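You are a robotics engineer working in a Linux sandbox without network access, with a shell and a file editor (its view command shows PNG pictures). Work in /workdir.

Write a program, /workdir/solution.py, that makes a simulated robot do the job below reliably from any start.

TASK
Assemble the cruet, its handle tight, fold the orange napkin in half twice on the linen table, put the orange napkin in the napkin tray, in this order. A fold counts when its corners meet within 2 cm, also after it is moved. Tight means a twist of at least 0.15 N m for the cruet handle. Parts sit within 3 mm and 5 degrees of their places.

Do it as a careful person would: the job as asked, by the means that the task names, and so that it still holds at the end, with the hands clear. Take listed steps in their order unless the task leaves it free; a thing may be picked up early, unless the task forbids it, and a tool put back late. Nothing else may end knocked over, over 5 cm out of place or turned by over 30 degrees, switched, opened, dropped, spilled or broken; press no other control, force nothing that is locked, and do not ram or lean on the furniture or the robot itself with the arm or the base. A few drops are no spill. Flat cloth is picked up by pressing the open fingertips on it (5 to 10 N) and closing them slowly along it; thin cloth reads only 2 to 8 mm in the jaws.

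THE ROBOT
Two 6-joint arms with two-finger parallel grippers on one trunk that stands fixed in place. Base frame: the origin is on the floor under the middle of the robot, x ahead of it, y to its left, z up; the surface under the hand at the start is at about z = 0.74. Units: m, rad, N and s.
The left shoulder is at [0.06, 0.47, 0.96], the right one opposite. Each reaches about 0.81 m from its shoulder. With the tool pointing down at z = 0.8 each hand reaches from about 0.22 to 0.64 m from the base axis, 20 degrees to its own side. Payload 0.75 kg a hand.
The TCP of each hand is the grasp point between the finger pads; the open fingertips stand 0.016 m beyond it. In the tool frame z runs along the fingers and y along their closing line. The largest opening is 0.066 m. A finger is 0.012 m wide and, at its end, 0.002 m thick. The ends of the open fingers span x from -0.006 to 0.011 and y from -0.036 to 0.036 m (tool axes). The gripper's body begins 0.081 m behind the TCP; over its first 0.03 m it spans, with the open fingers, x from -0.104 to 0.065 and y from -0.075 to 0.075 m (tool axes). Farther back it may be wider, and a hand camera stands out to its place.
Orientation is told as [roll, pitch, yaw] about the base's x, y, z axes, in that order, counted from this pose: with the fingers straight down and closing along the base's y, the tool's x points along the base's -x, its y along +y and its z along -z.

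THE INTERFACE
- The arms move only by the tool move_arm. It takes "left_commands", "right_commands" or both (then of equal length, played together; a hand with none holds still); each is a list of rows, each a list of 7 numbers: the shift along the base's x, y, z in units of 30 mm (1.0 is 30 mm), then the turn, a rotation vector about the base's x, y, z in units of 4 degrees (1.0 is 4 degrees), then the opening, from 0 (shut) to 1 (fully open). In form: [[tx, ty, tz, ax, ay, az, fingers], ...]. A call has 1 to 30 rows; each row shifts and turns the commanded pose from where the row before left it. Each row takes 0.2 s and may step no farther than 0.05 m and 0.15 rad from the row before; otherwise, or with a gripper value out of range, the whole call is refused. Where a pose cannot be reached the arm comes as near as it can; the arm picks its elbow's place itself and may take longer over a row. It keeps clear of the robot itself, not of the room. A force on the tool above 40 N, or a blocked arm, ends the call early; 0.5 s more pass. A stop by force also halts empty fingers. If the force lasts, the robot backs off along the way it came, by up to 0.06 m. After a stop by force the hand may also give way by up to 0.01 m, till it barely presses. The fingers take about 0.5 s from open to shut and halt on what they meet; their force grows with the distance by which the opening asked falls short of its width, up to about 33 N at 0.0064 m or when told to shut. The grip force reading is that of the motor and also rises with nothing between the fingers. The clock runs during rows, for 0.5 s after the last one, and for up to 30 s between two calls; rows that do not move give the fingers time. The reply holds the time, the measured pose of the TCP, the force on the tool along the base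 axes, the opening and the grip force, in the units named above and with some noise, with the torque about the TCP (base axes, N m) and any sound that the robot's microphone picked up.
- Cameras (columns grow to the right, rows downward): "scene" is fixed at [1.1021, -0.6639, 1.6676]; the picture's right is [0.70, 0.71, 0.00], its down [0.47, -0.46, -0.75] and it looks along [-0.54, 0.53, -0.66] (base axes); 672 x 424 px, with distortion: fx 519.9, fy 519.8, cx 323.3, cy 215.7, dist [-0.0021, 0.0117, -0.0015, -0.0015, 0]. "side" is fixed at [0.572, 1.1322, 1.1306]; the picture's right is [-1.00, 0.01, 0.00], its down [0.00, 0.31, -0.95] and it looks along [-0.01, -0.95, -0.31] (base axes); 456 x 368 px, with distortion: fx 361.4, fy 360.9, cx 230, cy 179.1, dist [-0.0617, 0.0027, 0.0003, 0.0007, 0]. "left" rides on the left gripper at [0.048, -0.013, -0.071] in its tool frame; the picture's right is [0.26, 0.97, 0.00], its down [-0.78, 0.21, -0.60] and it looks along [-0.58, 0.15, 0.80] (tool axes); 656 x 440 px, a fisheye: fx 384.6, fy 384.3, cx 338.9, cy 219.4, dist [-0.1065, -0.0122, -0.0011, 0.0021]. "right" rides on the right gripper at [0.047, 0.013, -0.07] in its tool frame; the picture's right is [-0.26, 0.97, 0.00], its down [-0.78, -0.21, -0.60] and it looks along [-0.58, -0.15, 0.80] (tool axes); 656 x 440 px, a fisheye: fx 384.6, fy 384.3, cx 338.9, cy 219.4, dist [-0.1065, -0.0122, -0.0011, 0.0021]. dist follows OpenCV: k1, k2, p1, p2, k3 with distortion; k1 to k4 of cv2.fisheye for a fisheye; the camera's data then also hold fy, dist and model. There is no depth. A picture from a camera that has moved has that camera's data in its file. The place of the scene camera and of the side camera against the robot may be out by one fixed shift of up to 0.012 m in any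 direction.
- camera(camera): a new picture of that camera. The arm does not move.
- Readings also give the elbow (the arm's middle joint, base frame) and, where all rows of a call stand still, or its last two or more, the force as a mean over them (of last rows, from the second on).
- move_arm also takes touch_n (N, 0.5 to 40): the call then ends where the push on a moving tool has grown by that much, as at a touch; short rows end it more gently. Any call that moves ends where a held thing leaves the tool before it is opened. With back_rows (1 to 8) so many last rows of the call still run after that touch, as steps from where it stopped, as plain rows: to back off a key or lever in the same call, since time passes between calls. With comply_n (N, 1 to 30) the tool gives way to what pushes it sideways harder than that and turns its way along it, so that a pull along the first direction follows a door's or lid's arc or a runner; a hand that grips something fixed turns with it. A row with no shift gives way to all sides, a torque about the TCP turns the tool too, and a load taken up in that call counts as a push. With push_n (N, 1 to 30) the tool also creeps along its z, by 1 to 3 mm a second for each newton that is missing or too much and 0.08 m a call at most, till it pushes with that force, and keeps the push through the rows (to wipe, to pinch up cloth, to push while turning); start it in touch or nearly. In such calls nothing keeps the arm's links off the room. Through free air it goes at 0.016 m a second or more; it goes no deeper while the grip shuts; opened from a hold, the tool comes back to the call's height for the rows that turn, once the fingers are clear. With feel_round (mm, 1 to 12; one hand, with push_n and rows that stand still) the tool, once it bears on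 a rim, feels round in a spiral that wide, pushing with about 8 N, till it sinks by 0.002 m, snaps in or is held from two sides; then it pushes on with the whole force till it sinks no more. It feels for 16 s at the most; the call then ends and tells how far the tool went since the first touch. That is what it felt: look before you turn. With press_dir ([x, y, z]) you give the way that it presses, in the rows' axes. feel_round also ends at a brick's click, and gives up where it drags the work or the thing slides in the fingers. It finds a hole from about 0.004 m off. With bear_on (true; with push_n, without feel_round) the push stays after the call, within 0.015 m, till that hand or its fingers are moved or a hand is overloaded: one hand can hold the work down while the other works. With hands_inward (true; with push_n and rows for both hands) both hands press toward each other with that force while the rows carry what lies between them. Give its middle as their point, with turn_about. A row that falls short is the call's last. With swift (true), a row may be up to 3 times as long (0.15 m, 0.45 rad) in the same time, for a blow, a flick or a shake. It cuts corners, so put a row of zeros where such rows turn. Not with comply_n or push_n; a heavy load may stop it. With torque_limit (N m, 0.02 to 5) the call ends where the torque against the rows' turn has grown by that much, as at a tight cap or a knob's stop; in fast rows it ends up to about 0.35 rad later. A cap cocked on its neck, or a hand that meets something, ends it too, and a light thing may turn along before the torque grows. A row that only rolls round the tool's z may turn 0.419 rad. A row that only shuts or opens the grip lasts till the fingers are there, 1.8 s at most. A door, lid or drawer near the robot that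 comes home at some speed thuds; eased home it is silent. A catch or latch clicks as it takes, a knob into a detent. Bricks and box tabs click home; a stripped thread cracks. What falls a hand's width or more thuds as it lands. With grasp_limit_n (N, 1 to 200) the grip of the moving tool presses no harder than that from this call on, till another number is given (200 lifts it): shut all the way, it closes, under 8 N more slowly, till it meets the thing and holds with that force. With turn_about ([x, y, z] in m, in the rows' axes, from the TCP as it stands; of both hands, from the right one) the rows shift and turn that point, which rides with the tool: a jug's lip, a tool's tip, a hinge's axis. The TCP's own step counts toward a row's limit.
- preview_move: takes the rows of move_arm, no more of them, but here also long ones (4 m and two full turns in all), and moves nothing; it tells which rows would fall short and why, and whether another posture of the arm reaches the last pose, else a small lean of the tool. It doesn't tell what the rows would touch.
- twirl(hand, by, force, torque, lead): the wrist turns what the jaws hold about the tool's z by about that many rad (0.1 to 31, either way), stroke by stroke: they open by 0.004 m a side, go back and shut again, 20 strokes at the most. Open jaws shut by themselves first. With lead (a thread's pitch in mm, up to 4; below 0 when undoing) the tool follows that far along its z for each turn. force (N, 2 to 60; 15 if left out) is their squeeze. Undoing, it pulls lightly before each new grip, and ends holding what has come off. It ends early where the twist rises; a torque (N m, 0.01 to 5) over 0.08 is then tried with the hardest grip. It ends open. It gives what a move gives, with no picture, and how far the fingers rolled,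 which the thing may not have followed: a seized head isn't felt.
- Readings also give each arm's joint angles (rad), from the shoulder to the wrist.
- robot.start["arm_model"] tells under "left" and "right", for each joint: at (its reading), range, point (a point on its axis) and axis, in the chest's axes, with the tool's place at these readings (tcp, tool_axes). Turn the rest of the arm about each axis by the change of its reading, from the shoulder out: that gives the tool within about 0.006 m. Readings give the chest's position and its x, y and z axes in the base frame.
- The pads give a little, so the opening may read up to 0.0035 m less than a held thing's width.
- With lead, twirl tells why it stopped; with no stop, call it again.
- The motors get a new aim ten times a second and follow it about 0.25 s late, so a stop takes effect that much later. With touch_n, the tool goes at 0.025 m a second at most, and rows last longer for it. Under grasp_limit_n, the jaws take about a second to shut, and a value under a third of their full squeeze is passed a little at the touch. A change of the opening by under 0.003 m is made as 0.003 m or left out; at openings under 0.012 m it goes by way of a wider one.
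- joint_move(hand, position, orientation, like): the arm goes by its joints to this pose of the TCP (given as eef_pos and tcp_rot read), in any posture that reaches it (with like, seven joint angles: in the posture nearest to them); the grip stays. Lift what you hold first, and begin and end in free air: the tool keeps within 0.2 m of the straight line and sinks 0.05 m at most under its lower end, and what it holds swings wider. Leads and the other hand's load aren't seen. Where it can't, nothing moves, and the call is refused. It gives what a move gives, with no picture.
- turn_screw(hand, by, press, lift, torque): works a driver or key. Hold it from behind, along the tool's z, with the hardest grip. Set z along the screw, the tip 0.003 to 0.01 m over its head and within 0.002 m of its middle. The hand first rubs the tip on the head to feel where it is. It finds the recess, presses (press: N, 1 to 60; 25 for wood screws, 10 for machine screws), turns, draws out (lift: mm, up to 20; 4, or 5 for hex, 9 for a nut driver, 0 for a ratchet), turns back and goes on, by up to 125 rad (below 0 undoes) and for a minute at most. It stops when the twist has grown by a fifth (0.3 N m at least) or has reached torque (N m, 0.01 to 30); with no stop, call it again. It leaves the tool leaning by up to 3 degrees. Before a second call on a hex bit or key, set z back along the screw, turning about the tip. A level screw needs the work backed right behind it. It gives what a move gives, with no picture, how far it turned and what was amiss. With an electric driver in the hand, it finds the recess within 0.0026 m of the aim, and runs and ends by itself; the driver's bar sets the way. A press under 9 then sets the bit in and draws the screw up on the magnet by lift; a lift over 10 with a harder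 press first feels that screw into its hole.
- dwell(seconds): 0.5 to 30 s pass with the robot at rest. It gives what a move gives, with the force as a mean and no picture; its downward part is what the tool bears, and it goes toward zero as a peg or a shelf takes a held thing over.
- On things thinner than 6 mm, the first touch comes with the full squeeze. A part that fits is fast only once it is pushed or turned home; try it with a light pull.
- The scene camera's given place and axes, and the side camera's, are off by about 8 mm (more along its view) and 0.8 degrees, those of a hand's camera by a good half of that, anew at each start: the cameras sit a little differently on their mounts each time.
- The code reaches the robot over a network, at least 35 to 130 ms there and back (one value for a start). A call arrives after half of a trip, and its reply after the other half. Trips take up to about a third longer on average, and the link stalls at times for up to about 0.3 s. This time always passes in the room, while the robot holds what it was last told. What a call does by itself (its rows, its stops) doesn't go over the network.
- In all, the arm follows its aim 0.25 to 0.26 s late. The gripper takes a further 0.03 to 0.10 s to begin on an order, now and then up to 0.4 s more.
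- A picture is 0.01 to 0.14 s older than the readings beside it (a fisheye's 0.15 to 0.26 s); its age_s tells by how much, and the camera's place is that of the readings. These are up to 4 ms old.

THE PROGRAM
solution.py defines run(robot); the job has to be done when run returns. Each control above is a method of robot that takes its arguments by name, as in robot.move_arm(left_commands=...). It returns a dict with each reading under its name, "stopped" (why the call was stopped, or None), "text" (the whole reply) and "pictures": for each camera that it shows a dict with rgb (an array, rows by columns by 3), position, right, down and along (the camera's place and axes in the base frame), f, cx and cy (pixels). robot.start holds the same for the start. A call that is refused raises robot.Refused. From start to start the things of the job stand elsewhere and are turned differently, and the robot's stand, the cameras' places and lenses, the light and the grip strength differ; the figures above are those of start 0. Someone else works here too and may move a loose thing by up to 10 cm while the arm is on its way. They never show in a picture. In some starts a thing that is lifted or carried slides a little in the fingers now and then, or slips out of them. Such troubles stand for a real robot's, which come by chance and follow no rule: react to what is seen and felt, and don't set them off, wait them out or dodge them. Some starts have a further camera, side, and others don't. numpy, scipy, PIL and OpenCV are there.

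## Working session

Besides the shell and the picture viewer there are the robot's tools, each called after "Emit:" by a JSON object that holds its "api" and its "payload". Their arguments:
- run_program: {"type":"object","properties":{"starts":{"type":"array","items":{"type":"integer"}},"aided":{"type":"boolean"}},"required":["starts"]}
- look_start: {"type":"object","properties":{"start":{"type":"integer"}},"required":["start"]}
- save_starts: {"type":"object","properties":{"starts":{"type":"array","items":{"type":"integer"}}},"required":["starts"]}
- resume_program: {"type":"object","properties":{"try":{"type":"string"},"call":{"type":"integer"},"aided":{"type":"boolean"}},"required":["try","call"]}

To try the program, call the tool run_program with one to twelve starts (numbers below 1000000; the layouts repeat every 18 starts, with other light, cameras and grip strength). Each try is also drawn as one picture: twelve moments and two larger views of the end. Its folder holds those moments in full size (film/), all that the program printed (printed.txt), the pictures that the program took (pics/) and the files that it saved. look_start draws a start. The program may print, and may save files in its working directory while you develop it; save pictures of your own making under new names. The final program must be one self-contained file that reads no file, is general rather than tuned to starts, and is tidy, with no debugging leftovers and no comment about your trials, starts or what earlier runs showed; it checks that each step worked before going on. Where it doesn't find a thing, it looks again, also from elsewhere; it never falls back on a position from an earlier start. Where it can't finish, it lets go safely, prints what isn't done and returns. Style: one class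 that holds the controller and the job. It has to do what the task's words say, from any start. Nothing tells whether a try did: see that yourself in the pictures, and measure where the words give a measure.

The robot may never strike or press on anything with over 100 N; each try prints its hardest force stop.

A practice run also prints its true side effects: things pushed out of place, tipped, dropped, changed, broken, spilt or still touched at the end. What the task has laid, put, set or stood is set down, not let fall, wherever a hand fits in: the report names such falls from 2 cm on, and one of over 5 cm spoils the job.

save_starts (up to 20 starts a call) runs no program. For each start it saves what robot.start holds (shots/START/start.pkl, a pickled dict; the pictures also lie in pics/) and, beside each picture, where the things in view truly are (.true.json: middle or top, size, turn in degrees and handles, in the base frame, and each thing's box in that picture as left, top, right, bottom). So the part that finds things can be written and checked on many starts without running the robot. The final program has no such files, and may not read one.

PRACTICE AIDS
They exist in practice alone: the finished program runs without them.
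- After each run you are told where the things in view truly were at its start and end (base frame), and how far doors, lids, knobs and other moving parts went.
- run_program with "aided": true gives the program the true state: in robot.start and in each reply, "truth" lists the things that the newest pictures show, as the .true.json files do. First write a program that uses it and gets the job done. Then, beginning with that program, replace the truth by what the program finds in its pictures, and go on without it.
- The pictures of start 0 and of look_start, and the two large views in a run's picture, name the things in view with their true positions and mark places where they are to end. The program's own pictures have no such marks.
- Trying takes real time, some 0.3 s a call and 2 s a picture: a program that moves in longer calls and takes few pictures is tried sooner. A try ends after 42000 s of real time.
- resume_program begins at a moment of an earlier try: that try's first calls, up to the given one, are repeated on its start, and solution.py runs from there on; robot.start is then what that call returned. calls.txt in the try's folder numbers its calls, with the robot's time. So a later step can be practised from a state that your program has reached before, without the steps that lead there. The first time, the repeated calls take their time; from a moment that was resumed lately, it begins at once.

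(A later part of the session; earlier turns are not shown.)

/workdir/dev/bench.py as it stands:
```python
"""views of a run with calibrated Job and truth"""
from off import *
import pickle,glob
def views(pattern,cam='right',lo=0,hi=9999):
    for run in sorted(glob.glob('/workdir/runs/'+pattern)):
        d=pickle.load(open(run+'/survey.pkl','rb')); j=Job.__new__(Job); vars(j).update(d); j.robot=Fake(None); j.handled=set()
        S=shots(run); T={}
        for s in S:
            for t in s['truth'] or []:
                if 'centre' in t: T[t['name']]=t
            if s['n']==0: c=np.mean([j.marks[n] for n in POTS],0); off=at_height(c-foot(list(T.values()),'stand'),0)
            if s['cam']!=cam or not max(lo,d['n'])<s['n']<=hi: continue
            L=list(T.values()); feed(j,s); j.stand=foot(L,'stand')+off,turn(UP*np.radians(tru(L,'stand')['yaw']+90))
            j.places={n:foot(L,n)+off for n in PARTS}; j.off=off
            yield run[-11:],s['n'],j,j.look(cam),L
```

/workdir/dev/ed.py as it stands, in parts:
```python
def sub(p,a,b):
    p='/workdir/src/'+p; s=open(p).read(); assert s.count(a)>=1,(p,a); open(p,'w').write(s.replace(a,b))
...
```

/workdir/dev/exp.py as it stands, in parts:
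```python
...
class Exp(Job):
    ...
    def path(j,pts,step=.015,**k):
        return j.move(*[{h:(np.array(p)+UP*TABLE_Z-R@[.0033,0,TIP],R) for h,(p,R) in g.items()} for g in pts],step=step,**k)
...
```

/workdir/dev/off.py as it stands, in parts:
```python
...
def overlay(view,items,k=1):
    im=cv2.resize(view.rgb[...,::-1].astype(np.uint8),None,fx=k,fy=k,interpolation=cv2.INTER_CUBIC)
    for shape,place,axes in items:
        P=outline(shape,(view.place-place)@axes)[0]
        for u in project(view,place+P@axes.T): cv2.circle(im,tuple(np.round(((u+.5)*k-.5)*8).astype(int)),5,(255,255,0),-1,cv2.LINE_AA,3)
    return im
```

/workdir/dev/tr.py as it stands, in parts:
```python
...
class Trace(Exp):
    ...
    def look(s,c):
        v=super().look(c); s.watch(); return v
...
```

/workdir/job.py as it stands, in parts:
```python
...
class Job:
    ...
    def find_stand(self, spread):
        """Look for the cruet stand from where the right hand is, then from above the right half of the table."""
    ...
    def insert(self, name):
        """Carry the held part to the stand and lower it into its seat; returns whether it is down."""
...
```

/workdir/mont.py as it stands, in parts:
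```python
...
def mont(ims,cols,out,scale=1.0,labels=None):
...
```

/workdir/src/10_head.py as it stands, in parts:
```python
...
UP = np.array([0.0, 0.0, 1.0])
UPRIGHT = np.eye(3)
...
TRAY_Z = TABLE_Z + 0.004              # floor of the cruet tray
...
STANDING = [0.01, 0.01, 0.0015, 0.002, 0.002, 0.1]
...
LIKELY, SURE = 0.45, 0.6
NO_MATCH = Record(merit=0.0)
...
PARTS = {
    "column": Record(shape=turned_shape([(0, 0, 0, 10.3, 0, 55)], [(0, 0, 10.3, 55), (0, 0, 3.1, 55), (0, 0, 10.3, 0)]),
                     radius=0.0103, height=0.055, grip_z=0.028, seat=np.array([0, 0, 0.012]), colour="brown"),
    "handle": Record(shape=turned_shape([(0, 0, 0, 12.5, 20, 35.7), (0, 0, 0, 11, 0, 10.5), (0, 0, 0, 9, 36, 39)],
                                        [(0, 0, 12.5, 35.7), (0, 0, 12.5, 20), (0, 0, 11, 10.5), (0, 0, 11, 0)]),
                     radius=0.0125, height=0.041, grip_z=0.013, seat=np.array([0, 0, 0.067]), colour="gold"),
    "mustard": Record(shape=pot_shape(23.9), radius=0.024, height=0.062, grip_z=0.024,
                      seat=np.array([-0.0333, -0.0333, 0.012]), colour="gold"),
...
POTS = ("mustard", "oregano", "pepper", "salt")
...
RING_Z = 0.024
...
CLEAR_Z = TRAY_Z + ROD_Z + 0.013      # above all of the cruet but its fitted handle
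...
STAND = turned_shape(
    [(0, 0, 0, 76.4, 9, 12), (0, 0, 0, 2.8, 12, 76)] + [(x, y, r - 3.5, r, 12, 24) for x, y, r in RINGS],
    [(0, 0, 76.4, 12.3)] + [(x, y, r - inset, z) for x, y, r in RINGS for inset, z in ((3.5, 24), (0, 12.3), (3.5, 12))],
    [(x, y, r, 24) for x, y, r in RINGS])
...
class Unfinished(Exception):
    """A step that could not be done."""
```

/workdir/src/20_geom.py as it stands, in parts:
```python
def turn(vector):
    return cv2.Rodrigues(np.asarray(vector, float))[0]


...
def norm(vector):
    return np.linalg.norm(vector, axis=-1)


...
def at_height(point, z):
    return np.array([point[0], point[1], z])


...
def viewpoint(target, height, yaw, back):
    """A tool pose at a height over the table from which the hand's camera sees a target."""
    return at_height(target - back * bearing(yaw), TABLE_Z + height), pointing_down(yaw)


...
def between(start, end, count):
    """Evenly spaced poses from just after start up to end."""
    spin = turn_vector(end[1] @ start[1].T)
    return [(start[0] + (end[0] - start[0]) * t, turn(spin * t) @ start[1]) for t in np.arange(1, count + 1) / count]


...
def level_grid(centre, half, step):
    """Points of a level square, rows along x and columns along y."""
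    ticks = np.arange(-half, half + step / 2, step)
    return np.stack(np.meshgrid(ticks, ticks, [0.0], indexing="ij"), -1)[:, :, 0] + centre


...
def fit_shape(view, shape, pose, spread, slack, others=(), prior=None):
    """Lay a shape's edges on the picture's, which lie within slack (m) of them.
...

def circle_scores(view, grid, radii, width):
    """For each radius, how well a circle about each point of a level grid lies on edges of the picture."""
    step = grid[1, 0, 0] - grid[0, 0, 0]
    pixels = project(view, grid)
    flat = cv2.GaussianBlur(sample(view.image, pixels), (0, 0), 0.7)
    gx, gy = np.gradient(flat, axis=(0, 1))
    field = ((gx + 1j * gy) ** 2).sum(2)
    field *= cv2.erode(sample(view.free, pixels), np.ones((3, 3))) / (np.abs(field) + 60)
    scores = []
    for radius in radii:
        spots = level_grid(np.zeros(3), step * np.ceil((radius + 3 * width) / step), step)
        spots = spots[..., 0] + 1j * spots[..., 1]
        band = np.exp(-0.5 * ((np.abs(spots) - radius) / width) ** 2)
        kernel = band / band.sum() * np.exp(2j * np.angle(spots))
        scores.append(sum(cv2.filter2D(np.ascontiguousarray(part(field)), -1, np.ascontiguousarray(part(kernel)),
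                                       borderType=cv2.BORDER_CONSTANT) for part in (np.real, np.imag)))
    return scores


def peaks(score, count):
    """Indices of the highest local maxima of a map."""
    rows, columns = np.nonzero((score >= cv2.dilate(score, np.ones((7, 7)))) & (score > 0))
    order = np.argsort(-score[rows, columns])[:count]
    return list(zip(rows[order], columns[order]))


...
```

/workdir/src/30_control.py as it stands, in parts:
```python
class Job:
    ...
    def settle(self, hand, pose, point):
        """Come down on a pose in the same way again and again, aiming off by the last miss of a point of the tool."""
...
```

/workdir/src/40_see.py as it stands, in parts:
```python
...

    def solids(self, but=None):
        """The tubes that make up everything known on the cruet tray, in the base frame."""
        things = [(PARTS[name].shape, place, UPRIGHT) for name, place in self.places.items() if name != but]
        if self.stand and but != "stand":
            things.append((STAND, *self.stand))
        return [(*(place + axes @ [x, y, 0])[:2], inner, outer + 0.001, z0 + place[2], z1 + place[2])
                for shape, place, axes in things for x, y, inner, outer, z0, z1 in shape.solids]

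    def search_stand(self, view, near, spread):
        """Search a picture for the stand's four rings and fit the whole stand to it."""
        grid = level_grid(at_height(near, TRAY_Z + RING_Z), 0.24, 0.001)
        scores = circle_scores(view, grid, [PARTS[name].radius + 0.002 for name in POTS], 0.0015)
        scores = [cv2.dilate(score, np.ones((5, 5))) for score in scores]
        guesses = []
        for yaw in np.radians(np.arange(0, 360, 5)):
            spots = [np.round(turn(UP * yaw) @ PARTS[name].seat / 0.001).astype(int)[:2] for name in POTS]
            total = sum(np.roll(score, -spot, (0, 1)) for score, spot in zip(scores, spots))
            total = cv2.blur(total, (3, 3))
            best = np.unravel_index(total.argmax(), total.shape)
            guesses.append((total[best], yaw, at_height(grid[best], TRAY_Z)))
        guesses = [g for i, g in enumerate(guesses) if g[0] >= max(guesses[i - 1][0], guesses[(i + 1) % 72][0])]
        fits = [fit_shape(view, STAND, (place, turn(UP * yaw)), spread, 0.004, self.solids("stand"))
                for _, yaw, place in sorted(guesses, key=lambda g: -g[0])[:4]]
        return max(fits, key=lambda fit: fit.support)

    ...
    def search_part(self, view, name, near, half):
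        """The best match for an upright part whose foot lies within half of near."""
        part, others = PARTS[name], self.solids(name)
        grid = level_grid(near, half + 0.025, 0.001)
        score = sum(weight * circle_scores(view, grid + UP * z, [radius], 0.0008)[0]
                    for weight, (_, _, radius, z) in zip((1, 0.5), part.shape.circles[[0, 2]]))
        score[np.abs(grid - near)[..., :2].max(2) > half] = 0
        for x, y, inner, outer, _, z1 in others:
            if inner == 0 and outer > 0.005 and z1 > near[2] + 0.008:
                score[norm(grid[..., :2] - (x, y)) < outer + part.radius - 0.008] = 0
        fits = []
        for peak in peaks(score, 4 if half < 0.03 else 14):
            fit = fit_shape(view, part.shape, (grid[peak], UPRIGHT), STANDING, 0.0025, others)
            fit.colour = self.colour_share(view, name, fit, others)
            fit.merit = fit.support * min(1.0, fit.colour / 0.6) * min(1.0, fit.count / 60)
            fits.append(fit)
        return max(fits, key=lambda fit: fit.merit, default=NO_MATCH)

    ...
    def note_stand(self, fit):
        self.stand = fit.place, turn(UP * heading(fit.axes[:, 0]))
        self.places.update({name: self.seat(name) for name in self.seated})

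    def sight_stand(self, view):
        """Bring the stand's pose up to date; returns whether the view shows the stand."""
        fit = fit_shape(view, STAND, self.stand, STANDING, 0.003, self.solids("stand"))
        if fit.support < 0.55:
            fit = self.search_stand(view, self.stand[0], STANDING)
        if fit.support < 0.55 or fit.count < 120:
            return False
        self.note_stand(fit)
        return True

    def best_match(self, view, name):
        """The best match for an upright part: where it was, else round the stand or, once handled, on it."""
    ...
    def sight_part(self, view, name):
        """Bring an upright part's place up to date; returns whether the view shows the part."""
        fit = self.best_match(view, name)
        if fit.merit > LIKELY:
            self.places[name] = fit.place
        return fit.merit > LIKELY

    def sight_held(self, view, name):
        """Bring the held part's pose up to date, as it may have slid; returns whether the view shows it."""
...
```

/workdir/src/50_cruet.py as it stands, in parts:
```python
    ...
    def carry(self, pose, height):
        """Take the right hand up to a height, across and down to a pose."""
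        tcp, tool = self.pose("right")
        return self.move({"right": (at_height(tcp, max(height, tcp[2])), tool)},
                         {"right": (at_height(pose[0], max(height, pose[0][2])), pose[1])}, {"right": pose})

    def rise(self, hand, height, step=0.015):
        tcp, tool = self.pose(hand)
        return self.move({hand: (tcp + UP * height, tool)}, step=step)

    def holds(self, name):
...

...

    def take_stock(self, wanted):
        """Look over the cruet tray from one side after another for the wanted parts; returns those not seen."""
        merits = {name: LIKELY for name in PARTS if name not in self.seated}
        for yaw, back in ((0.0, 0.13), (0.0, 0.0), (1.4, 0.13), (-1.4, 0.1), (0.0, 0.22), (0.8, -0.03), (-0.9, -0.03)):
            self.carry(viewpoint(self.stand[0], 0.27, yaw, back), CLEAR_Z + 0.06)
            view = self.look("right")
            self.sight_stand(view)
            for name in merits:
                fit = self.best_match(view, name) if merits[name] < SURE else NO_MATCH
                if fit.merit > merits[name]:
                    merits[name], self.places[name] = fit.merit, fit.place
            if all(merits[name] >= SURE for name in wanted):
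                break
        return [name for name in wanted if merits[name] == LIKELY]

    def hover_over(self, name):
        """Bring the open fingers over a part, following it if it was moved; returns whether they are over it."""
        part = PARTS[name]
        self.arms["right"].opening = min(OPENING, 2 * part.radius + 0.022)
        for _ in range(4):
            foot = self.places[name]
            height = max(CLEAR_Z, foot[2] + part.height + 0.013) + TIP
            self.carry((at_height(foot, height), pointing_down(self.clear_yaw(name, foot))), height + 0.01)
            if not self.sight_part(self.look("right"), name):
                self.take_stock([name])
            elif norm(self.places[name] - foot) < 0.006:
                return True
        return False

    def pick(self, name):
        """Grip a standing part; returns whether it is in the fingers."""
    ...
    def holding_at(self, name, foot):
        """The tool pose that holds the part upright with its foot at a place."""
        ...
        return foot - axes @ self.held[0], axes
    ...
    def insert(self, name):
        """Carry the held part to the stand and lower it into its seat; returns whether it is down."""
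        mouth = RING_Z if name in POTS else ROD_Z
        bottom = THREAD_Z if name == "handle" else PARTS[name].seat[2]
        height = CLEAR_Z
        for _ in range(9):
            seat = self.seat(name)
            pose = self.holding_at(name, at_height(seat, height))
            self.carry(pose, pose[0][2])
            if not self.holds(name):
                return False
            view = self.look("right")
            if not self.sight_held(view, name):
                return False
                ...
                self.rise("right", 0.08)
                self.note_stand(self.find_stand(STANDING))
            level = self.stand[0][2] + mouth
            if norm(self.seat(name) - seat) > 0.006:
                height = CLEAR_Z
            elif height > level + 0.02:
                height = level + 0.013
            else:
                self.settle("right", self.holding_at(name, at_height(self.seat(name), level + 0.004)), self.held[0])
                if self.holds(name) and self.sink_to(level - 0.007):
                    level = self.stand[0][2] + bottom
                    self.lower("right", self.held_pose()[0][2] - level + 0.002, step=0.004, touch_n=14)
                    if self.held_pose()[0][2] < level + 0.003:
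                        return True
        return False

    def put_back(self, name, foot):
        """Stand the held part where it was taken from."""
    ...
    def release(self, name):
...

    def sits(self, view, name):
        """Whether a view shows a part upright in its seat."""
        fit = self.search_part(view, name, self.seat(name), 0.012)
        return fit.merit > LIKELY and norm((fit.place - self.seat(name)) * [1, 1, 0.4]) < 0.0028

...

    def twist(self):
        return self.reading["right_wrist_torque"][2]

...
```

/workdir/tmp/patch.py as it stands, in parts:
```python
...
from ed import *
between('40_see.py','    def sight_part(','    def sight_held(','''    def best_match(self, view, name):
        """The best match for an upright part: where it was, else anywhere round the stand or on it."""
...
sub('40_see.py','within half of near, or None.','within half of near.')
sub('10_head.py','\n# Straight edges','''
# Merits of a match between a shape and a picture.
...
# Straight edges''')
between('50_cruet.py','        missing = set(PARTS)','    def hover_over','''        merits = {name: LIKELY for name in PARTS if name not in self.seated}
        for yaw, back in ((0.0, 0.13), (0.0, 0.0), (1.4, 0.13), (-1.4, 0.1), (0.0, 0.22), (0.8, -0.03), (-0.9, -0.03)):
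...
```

View /workdir/tmp/m.png

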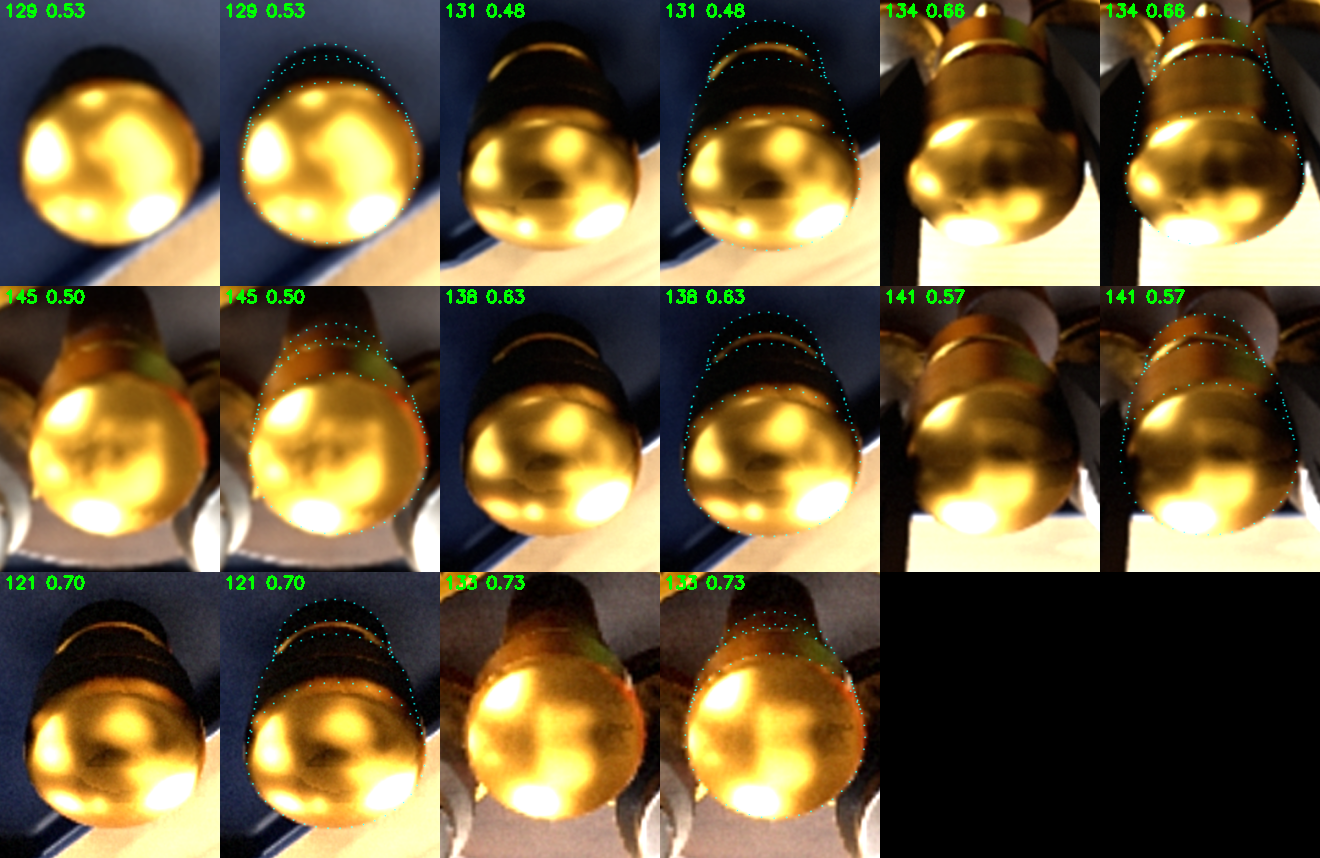

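```bash
cd /workdir && cat > tmp/b4.py <<'EOF'
import sys; sys.path.insert(0,'dev')
from bench import *
ims=[];lab=[]
for pat,ns in (('022_start8',(28,30,32)),('022_start3',(28,30,32))):
  for run,n,j,v,L in views(pat,hi=33):
    if n not in ns: continue
    P=dict(j.places); j.places={}
    F={name:j.best_match(v,name) for name in ('salt','pepper')}
    ims.append(overlay(v,[(PARTS[k].shape,f.place,f.axes) for k,f in F.items()])); lab.append(f'{n} '+' '.join('%.2f/%.2f/%d'%(f.support,f.colour,f.count) for f in F.values()))
mont(ims,3,'tmp/m.png',.8,lab)
EOF
python3 tmp/b4.py
```

```text
(no output)
```

View /workdir/tmp/m.png

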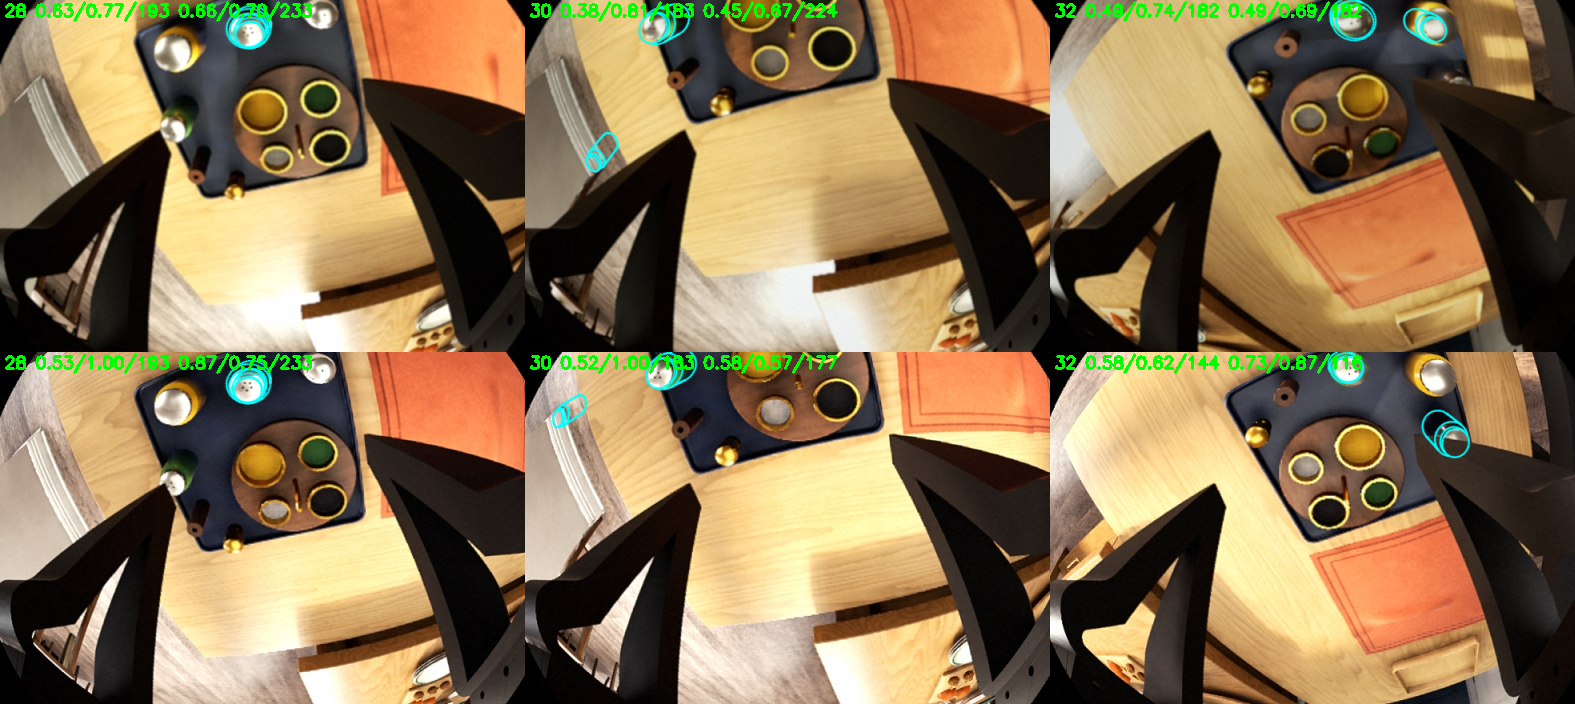

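```bash
cd /workdir && cat > tmp/p.py <<'EOF'
import sys; sys.path.insert(0,'dev')
from ed import *
sub('10_head.py','grip_z=0.028','grip_z=0.02'); sub('10_head.py','grip_z=0.013','grip_z=0.007'); sub('10_head.py','grip_z=0.024','grip_z=0.02')
between('40_see.py','    def solids(self','        guesses = []','''    def solids(self, *but):
        """The tubes that make up everything known on the cruet tray, in the base frame."""
        things = [(PARTS[name].shape, place, UPRIGHT) for name, place in self.places.items() if name not in but]
        if self.stand and "stand" not in but:
            things.append((STAND, *self.stand))
        return [(*(place + axes @ [x, y, 0])[:2], inner, outer + 0.001, z0 + place[2], z1 + place[2])
                for shape, place, axes in things for x, y, inner, outer, z0, z1 in shape.solids]

    def fit_stand(self, view, pose, spread):
        """Fit the stand, with the parts that sit on it, to a picture."""
        shape = Record(**vars(STAND))
        for name in sorted(self.seated):
            x, y, z = PARTS[name].seat
            shape.solids = np.r_[shape.solids, PARTS[name].shape.solids + (x, y, 0, 0, z, z)]
            shape.circles = np.r_[shape.circles, PARTS[name].shape.circles[:1] + (x, y, 0, z)]
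        return fit_shape(view, shape, pose, spread, 0.004, self.solids("stand", *self.seated))

    def search_stand(self, view, near, spread):
        """Search a picture for the stand's four rings, or the caps of the pots in them, and fit the stand to it."""
        grid = level_grid(at_height(near, TRAY_Z), 0.24, 0.001)
        scores = []
        for name in POTS:
            part = PARTS[name]
            radius, z = part.shape.circles[0, 2:] + (0, part.seat[2]) if name in self.seated else (part.radius + 0.002, RING_Z)
            scores.append(cv2.dilate(circle_score(view, grid + z * UP, radius, 0.0015), np.ones((5, 5))))
''')
sub('40_see.py','at_height(grid[best], TRAY_Z)','grid[best]')
sub('40_see.py','fit_shape(view, STAND, (place, turn(UP * yaw)), spread, 0.004, self.solids("stand"))','self.fit_stand(view, (place, turn(UP * yaw)), spread)')
sub('40_see.py','fit_shape(view, STAND, self.stand, STANDING, 0.003, self.solids("stand"))','self.fit_stand(view, self.stand, STANDING)')
sub('40_see.py','circle_scores(view, grid + UP * z, [radius], 0.0008)[0]','circle_score(view, grid + UP * z, radius, 0.0008)')
between('20_geom.py','def circle_scores','    step = grid','''def circle_score(view, grid, radius, width):
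    """How well a circle about each point of a level grid lies on edges of the picture."""
''')
between('20_geom.py','    scores = []\n    for radius in radii','def peaks','''    spots = level_grid(np.zeros(3), step * np.ceil((radius + 3 * width) / step), step) @ [1, 1j, 0]
    band = np.exp(-0.5 * ((np.abs(spots) - radius) / width) ** 2)
    kernel = band / band.sum() * np.exp(2j * np.angle(spots))
    return sum(cv2.filter2D(np.ascontiguousarray(part(field)), -1, np.ascontiguousarray(part(kernel)),
                            borderType=cv2.BORDER_CONSTANT) for part in (np.real, np.imag))


''')
between('50_cruet.py','    def take_stock','    def hover_over','''    def take_stock(self, wanted):
        """Look over the cruet tray from one side after another for the wanted parts; returns those not seen."""
        fits = {name: NO_MATCH for name in PARTS if name not in self.seated}
        former = {name: self.places.pop(name) for name in fits if name in self.places}
        for yaw, back in ((0.0, 0.12), (0.0, 0.21), (-1.4, 0.1), (1.4, 0.13), (0.0, 0.0), (0.8, -0.03), (-0.9, -0.03)):
            self.carry(viewpoint(self.stand[0], 0.27, yaw, back), CLEAR_Z + 0.06)
            view = self.look("right")
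            self.sight_stand(view)
            for name in [name for name in fits if name not in self.places]:
                fits[name] = max(fits[name], self.best_match(view, name), key=lambda fit: fit.merit)
                if fits[name].merit >= SURE:
                    self.places[name] = fits[name].place
            if all(name in self.places for name in wanted):
                break
        self.places = {**former, **self.places, **{name: fit.place for name, fit in fits.items() if fit.merit > LIKELY}}
        return [name for name in wanted if fits[name].merit <= LIKELY]

''')
between('50_cruet.py','    def sits(self','    def twist','''    def sits(self, name):
        """Look whether a part stands upright in its seat."""
        view = self.look("right")
        if not (self.sight_stand(view) and self.sight_part(view, name)) and self.take_stock([name]):
            raise Unfinished(f"the {name} is not to be seen standing")
        return norm((self.places[name] - self.seat(name)) * [1, 1, 0.4]) < 0.0028

    def fit_part(self, name):
        for _ in range(6):
            picked = self.pick(name)
            origin = self.places[name]
            if picked and not self.insert(name) and self.holds(name):
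                self.put_back(name, origin)
            self.release(name)
            if self.sits(name):
                self.seated.add(name)
                return
        raise Unfinished(f"the {name} is not in its place on the stand")

''')
between('50_cruet.py','        height = CLEAR_Z\n        for _ in range(9)','                self.settle("right", self.holding_at','''        height = CLEAR_Z + 0.008
        for _ in range(10):
            seat = self.seat(name)
            pose = self.holding_at(name, at_height(seat, height))
            self.carry(pose, pose[0][2])
            view = self.look("right")
            if not self.holds(name) or not self.sight_held(view, name):
                return False
            if not self.sight_stand(view):
                self.rise("right", 0.08)
                self.places.pop(name)
                self.note_stand(self.find_stand(STANDING))
            level = self.stand[0][2] + mouth
            if norm(self.seat(name) - seat) > 0.006:
                height = CLEAR_Z + 0.008
            elif height > level + 0.014:
                height = level + 0.011
            else:
''')
EOF
python3 tmp/p.py && ./build.sh && sed -i "s/traced('sits',lambda s,v,n:f'{short(s.lastfit)} seen{mm(s.lastfit.place-s.seat(n)) if s.lastfit.merit else \"\"} {s.rel(n)}')/traced('sits',lambda s,n:f'seen{mm(s.places[n]-s.seat(n))} {s.rel(n)}')/" dev/tr.py && grep -n "traced('sits'" dev/tr.py && cat > tmp/b5.py <<'EOF'
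import sys; sys.path.insert(0,'dev')
from bench import *
R=[]
for run,n,j,v,L in views('022_start[3-7]'):
    if n%3: continue
    true=j.stand; j.seated={k for k in PARTS if norm(j.places[k]-j.seat(k))<.005}
    f=j.fit_stand(v,true,STANDING); g=j.search_stand(v,true[0]+[.05,.03,0],STANDING)
    R.append((f.support,f.count,norm(f.place-true[0])*1000,g.support,norm(g.place-true[0])*1000,len(j.seated),run[-1],n))
print(len(R),np.median([r[:5] for r in R],0)*100)
for r in sorted(R)[:6]+sorted(R,key=lambda r:-r[4])[:5]: print('s%.2f n%d e%.1f | s%.2f e%.1f seated %d %s:%d'%r)
EOF
python3 tmp/b5.py
```

```text
47:traced('sits',lambda s,n:f'seen{mm(s.places[n]-s.seat(n))} {s.rel(n)}')
66 [    83.4  59400.0     93.9     75.1    112.0]
s0.00 n12 e0.0 | s0.06 e95.3 seated 5 4:135
s0.00 n12 e0.0 | s0.10 e92.7 seated 5 3:141
s0.64 n643 e0.8 | s0.64 e0.8 seated 6 4:165
s0.64 n392 e1.2 | s0.34 e76.7 seated 2 5:75
s0.64 n666 e0.3 | s0.64 e0.3 seated 6 4:180
s0.69 n568 e1.0 | s0.33 e97.5 seated 4 5:114
s0.85 n416 e1.3 | s0.35 e187.5 seated 2 3:81
s0.87 n113 e0.7 | s0.16 e161.1 seated 3 4:99
s0.93 n383 e1.8 | s0.14 e99.8 seated 3 7:93
s0.69 n568 e1.0 | s0.33 e97.5 seated 4 5:114
s0.90 n240 e1.5 | s0.14 e96.7 seated 3 3:99
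```

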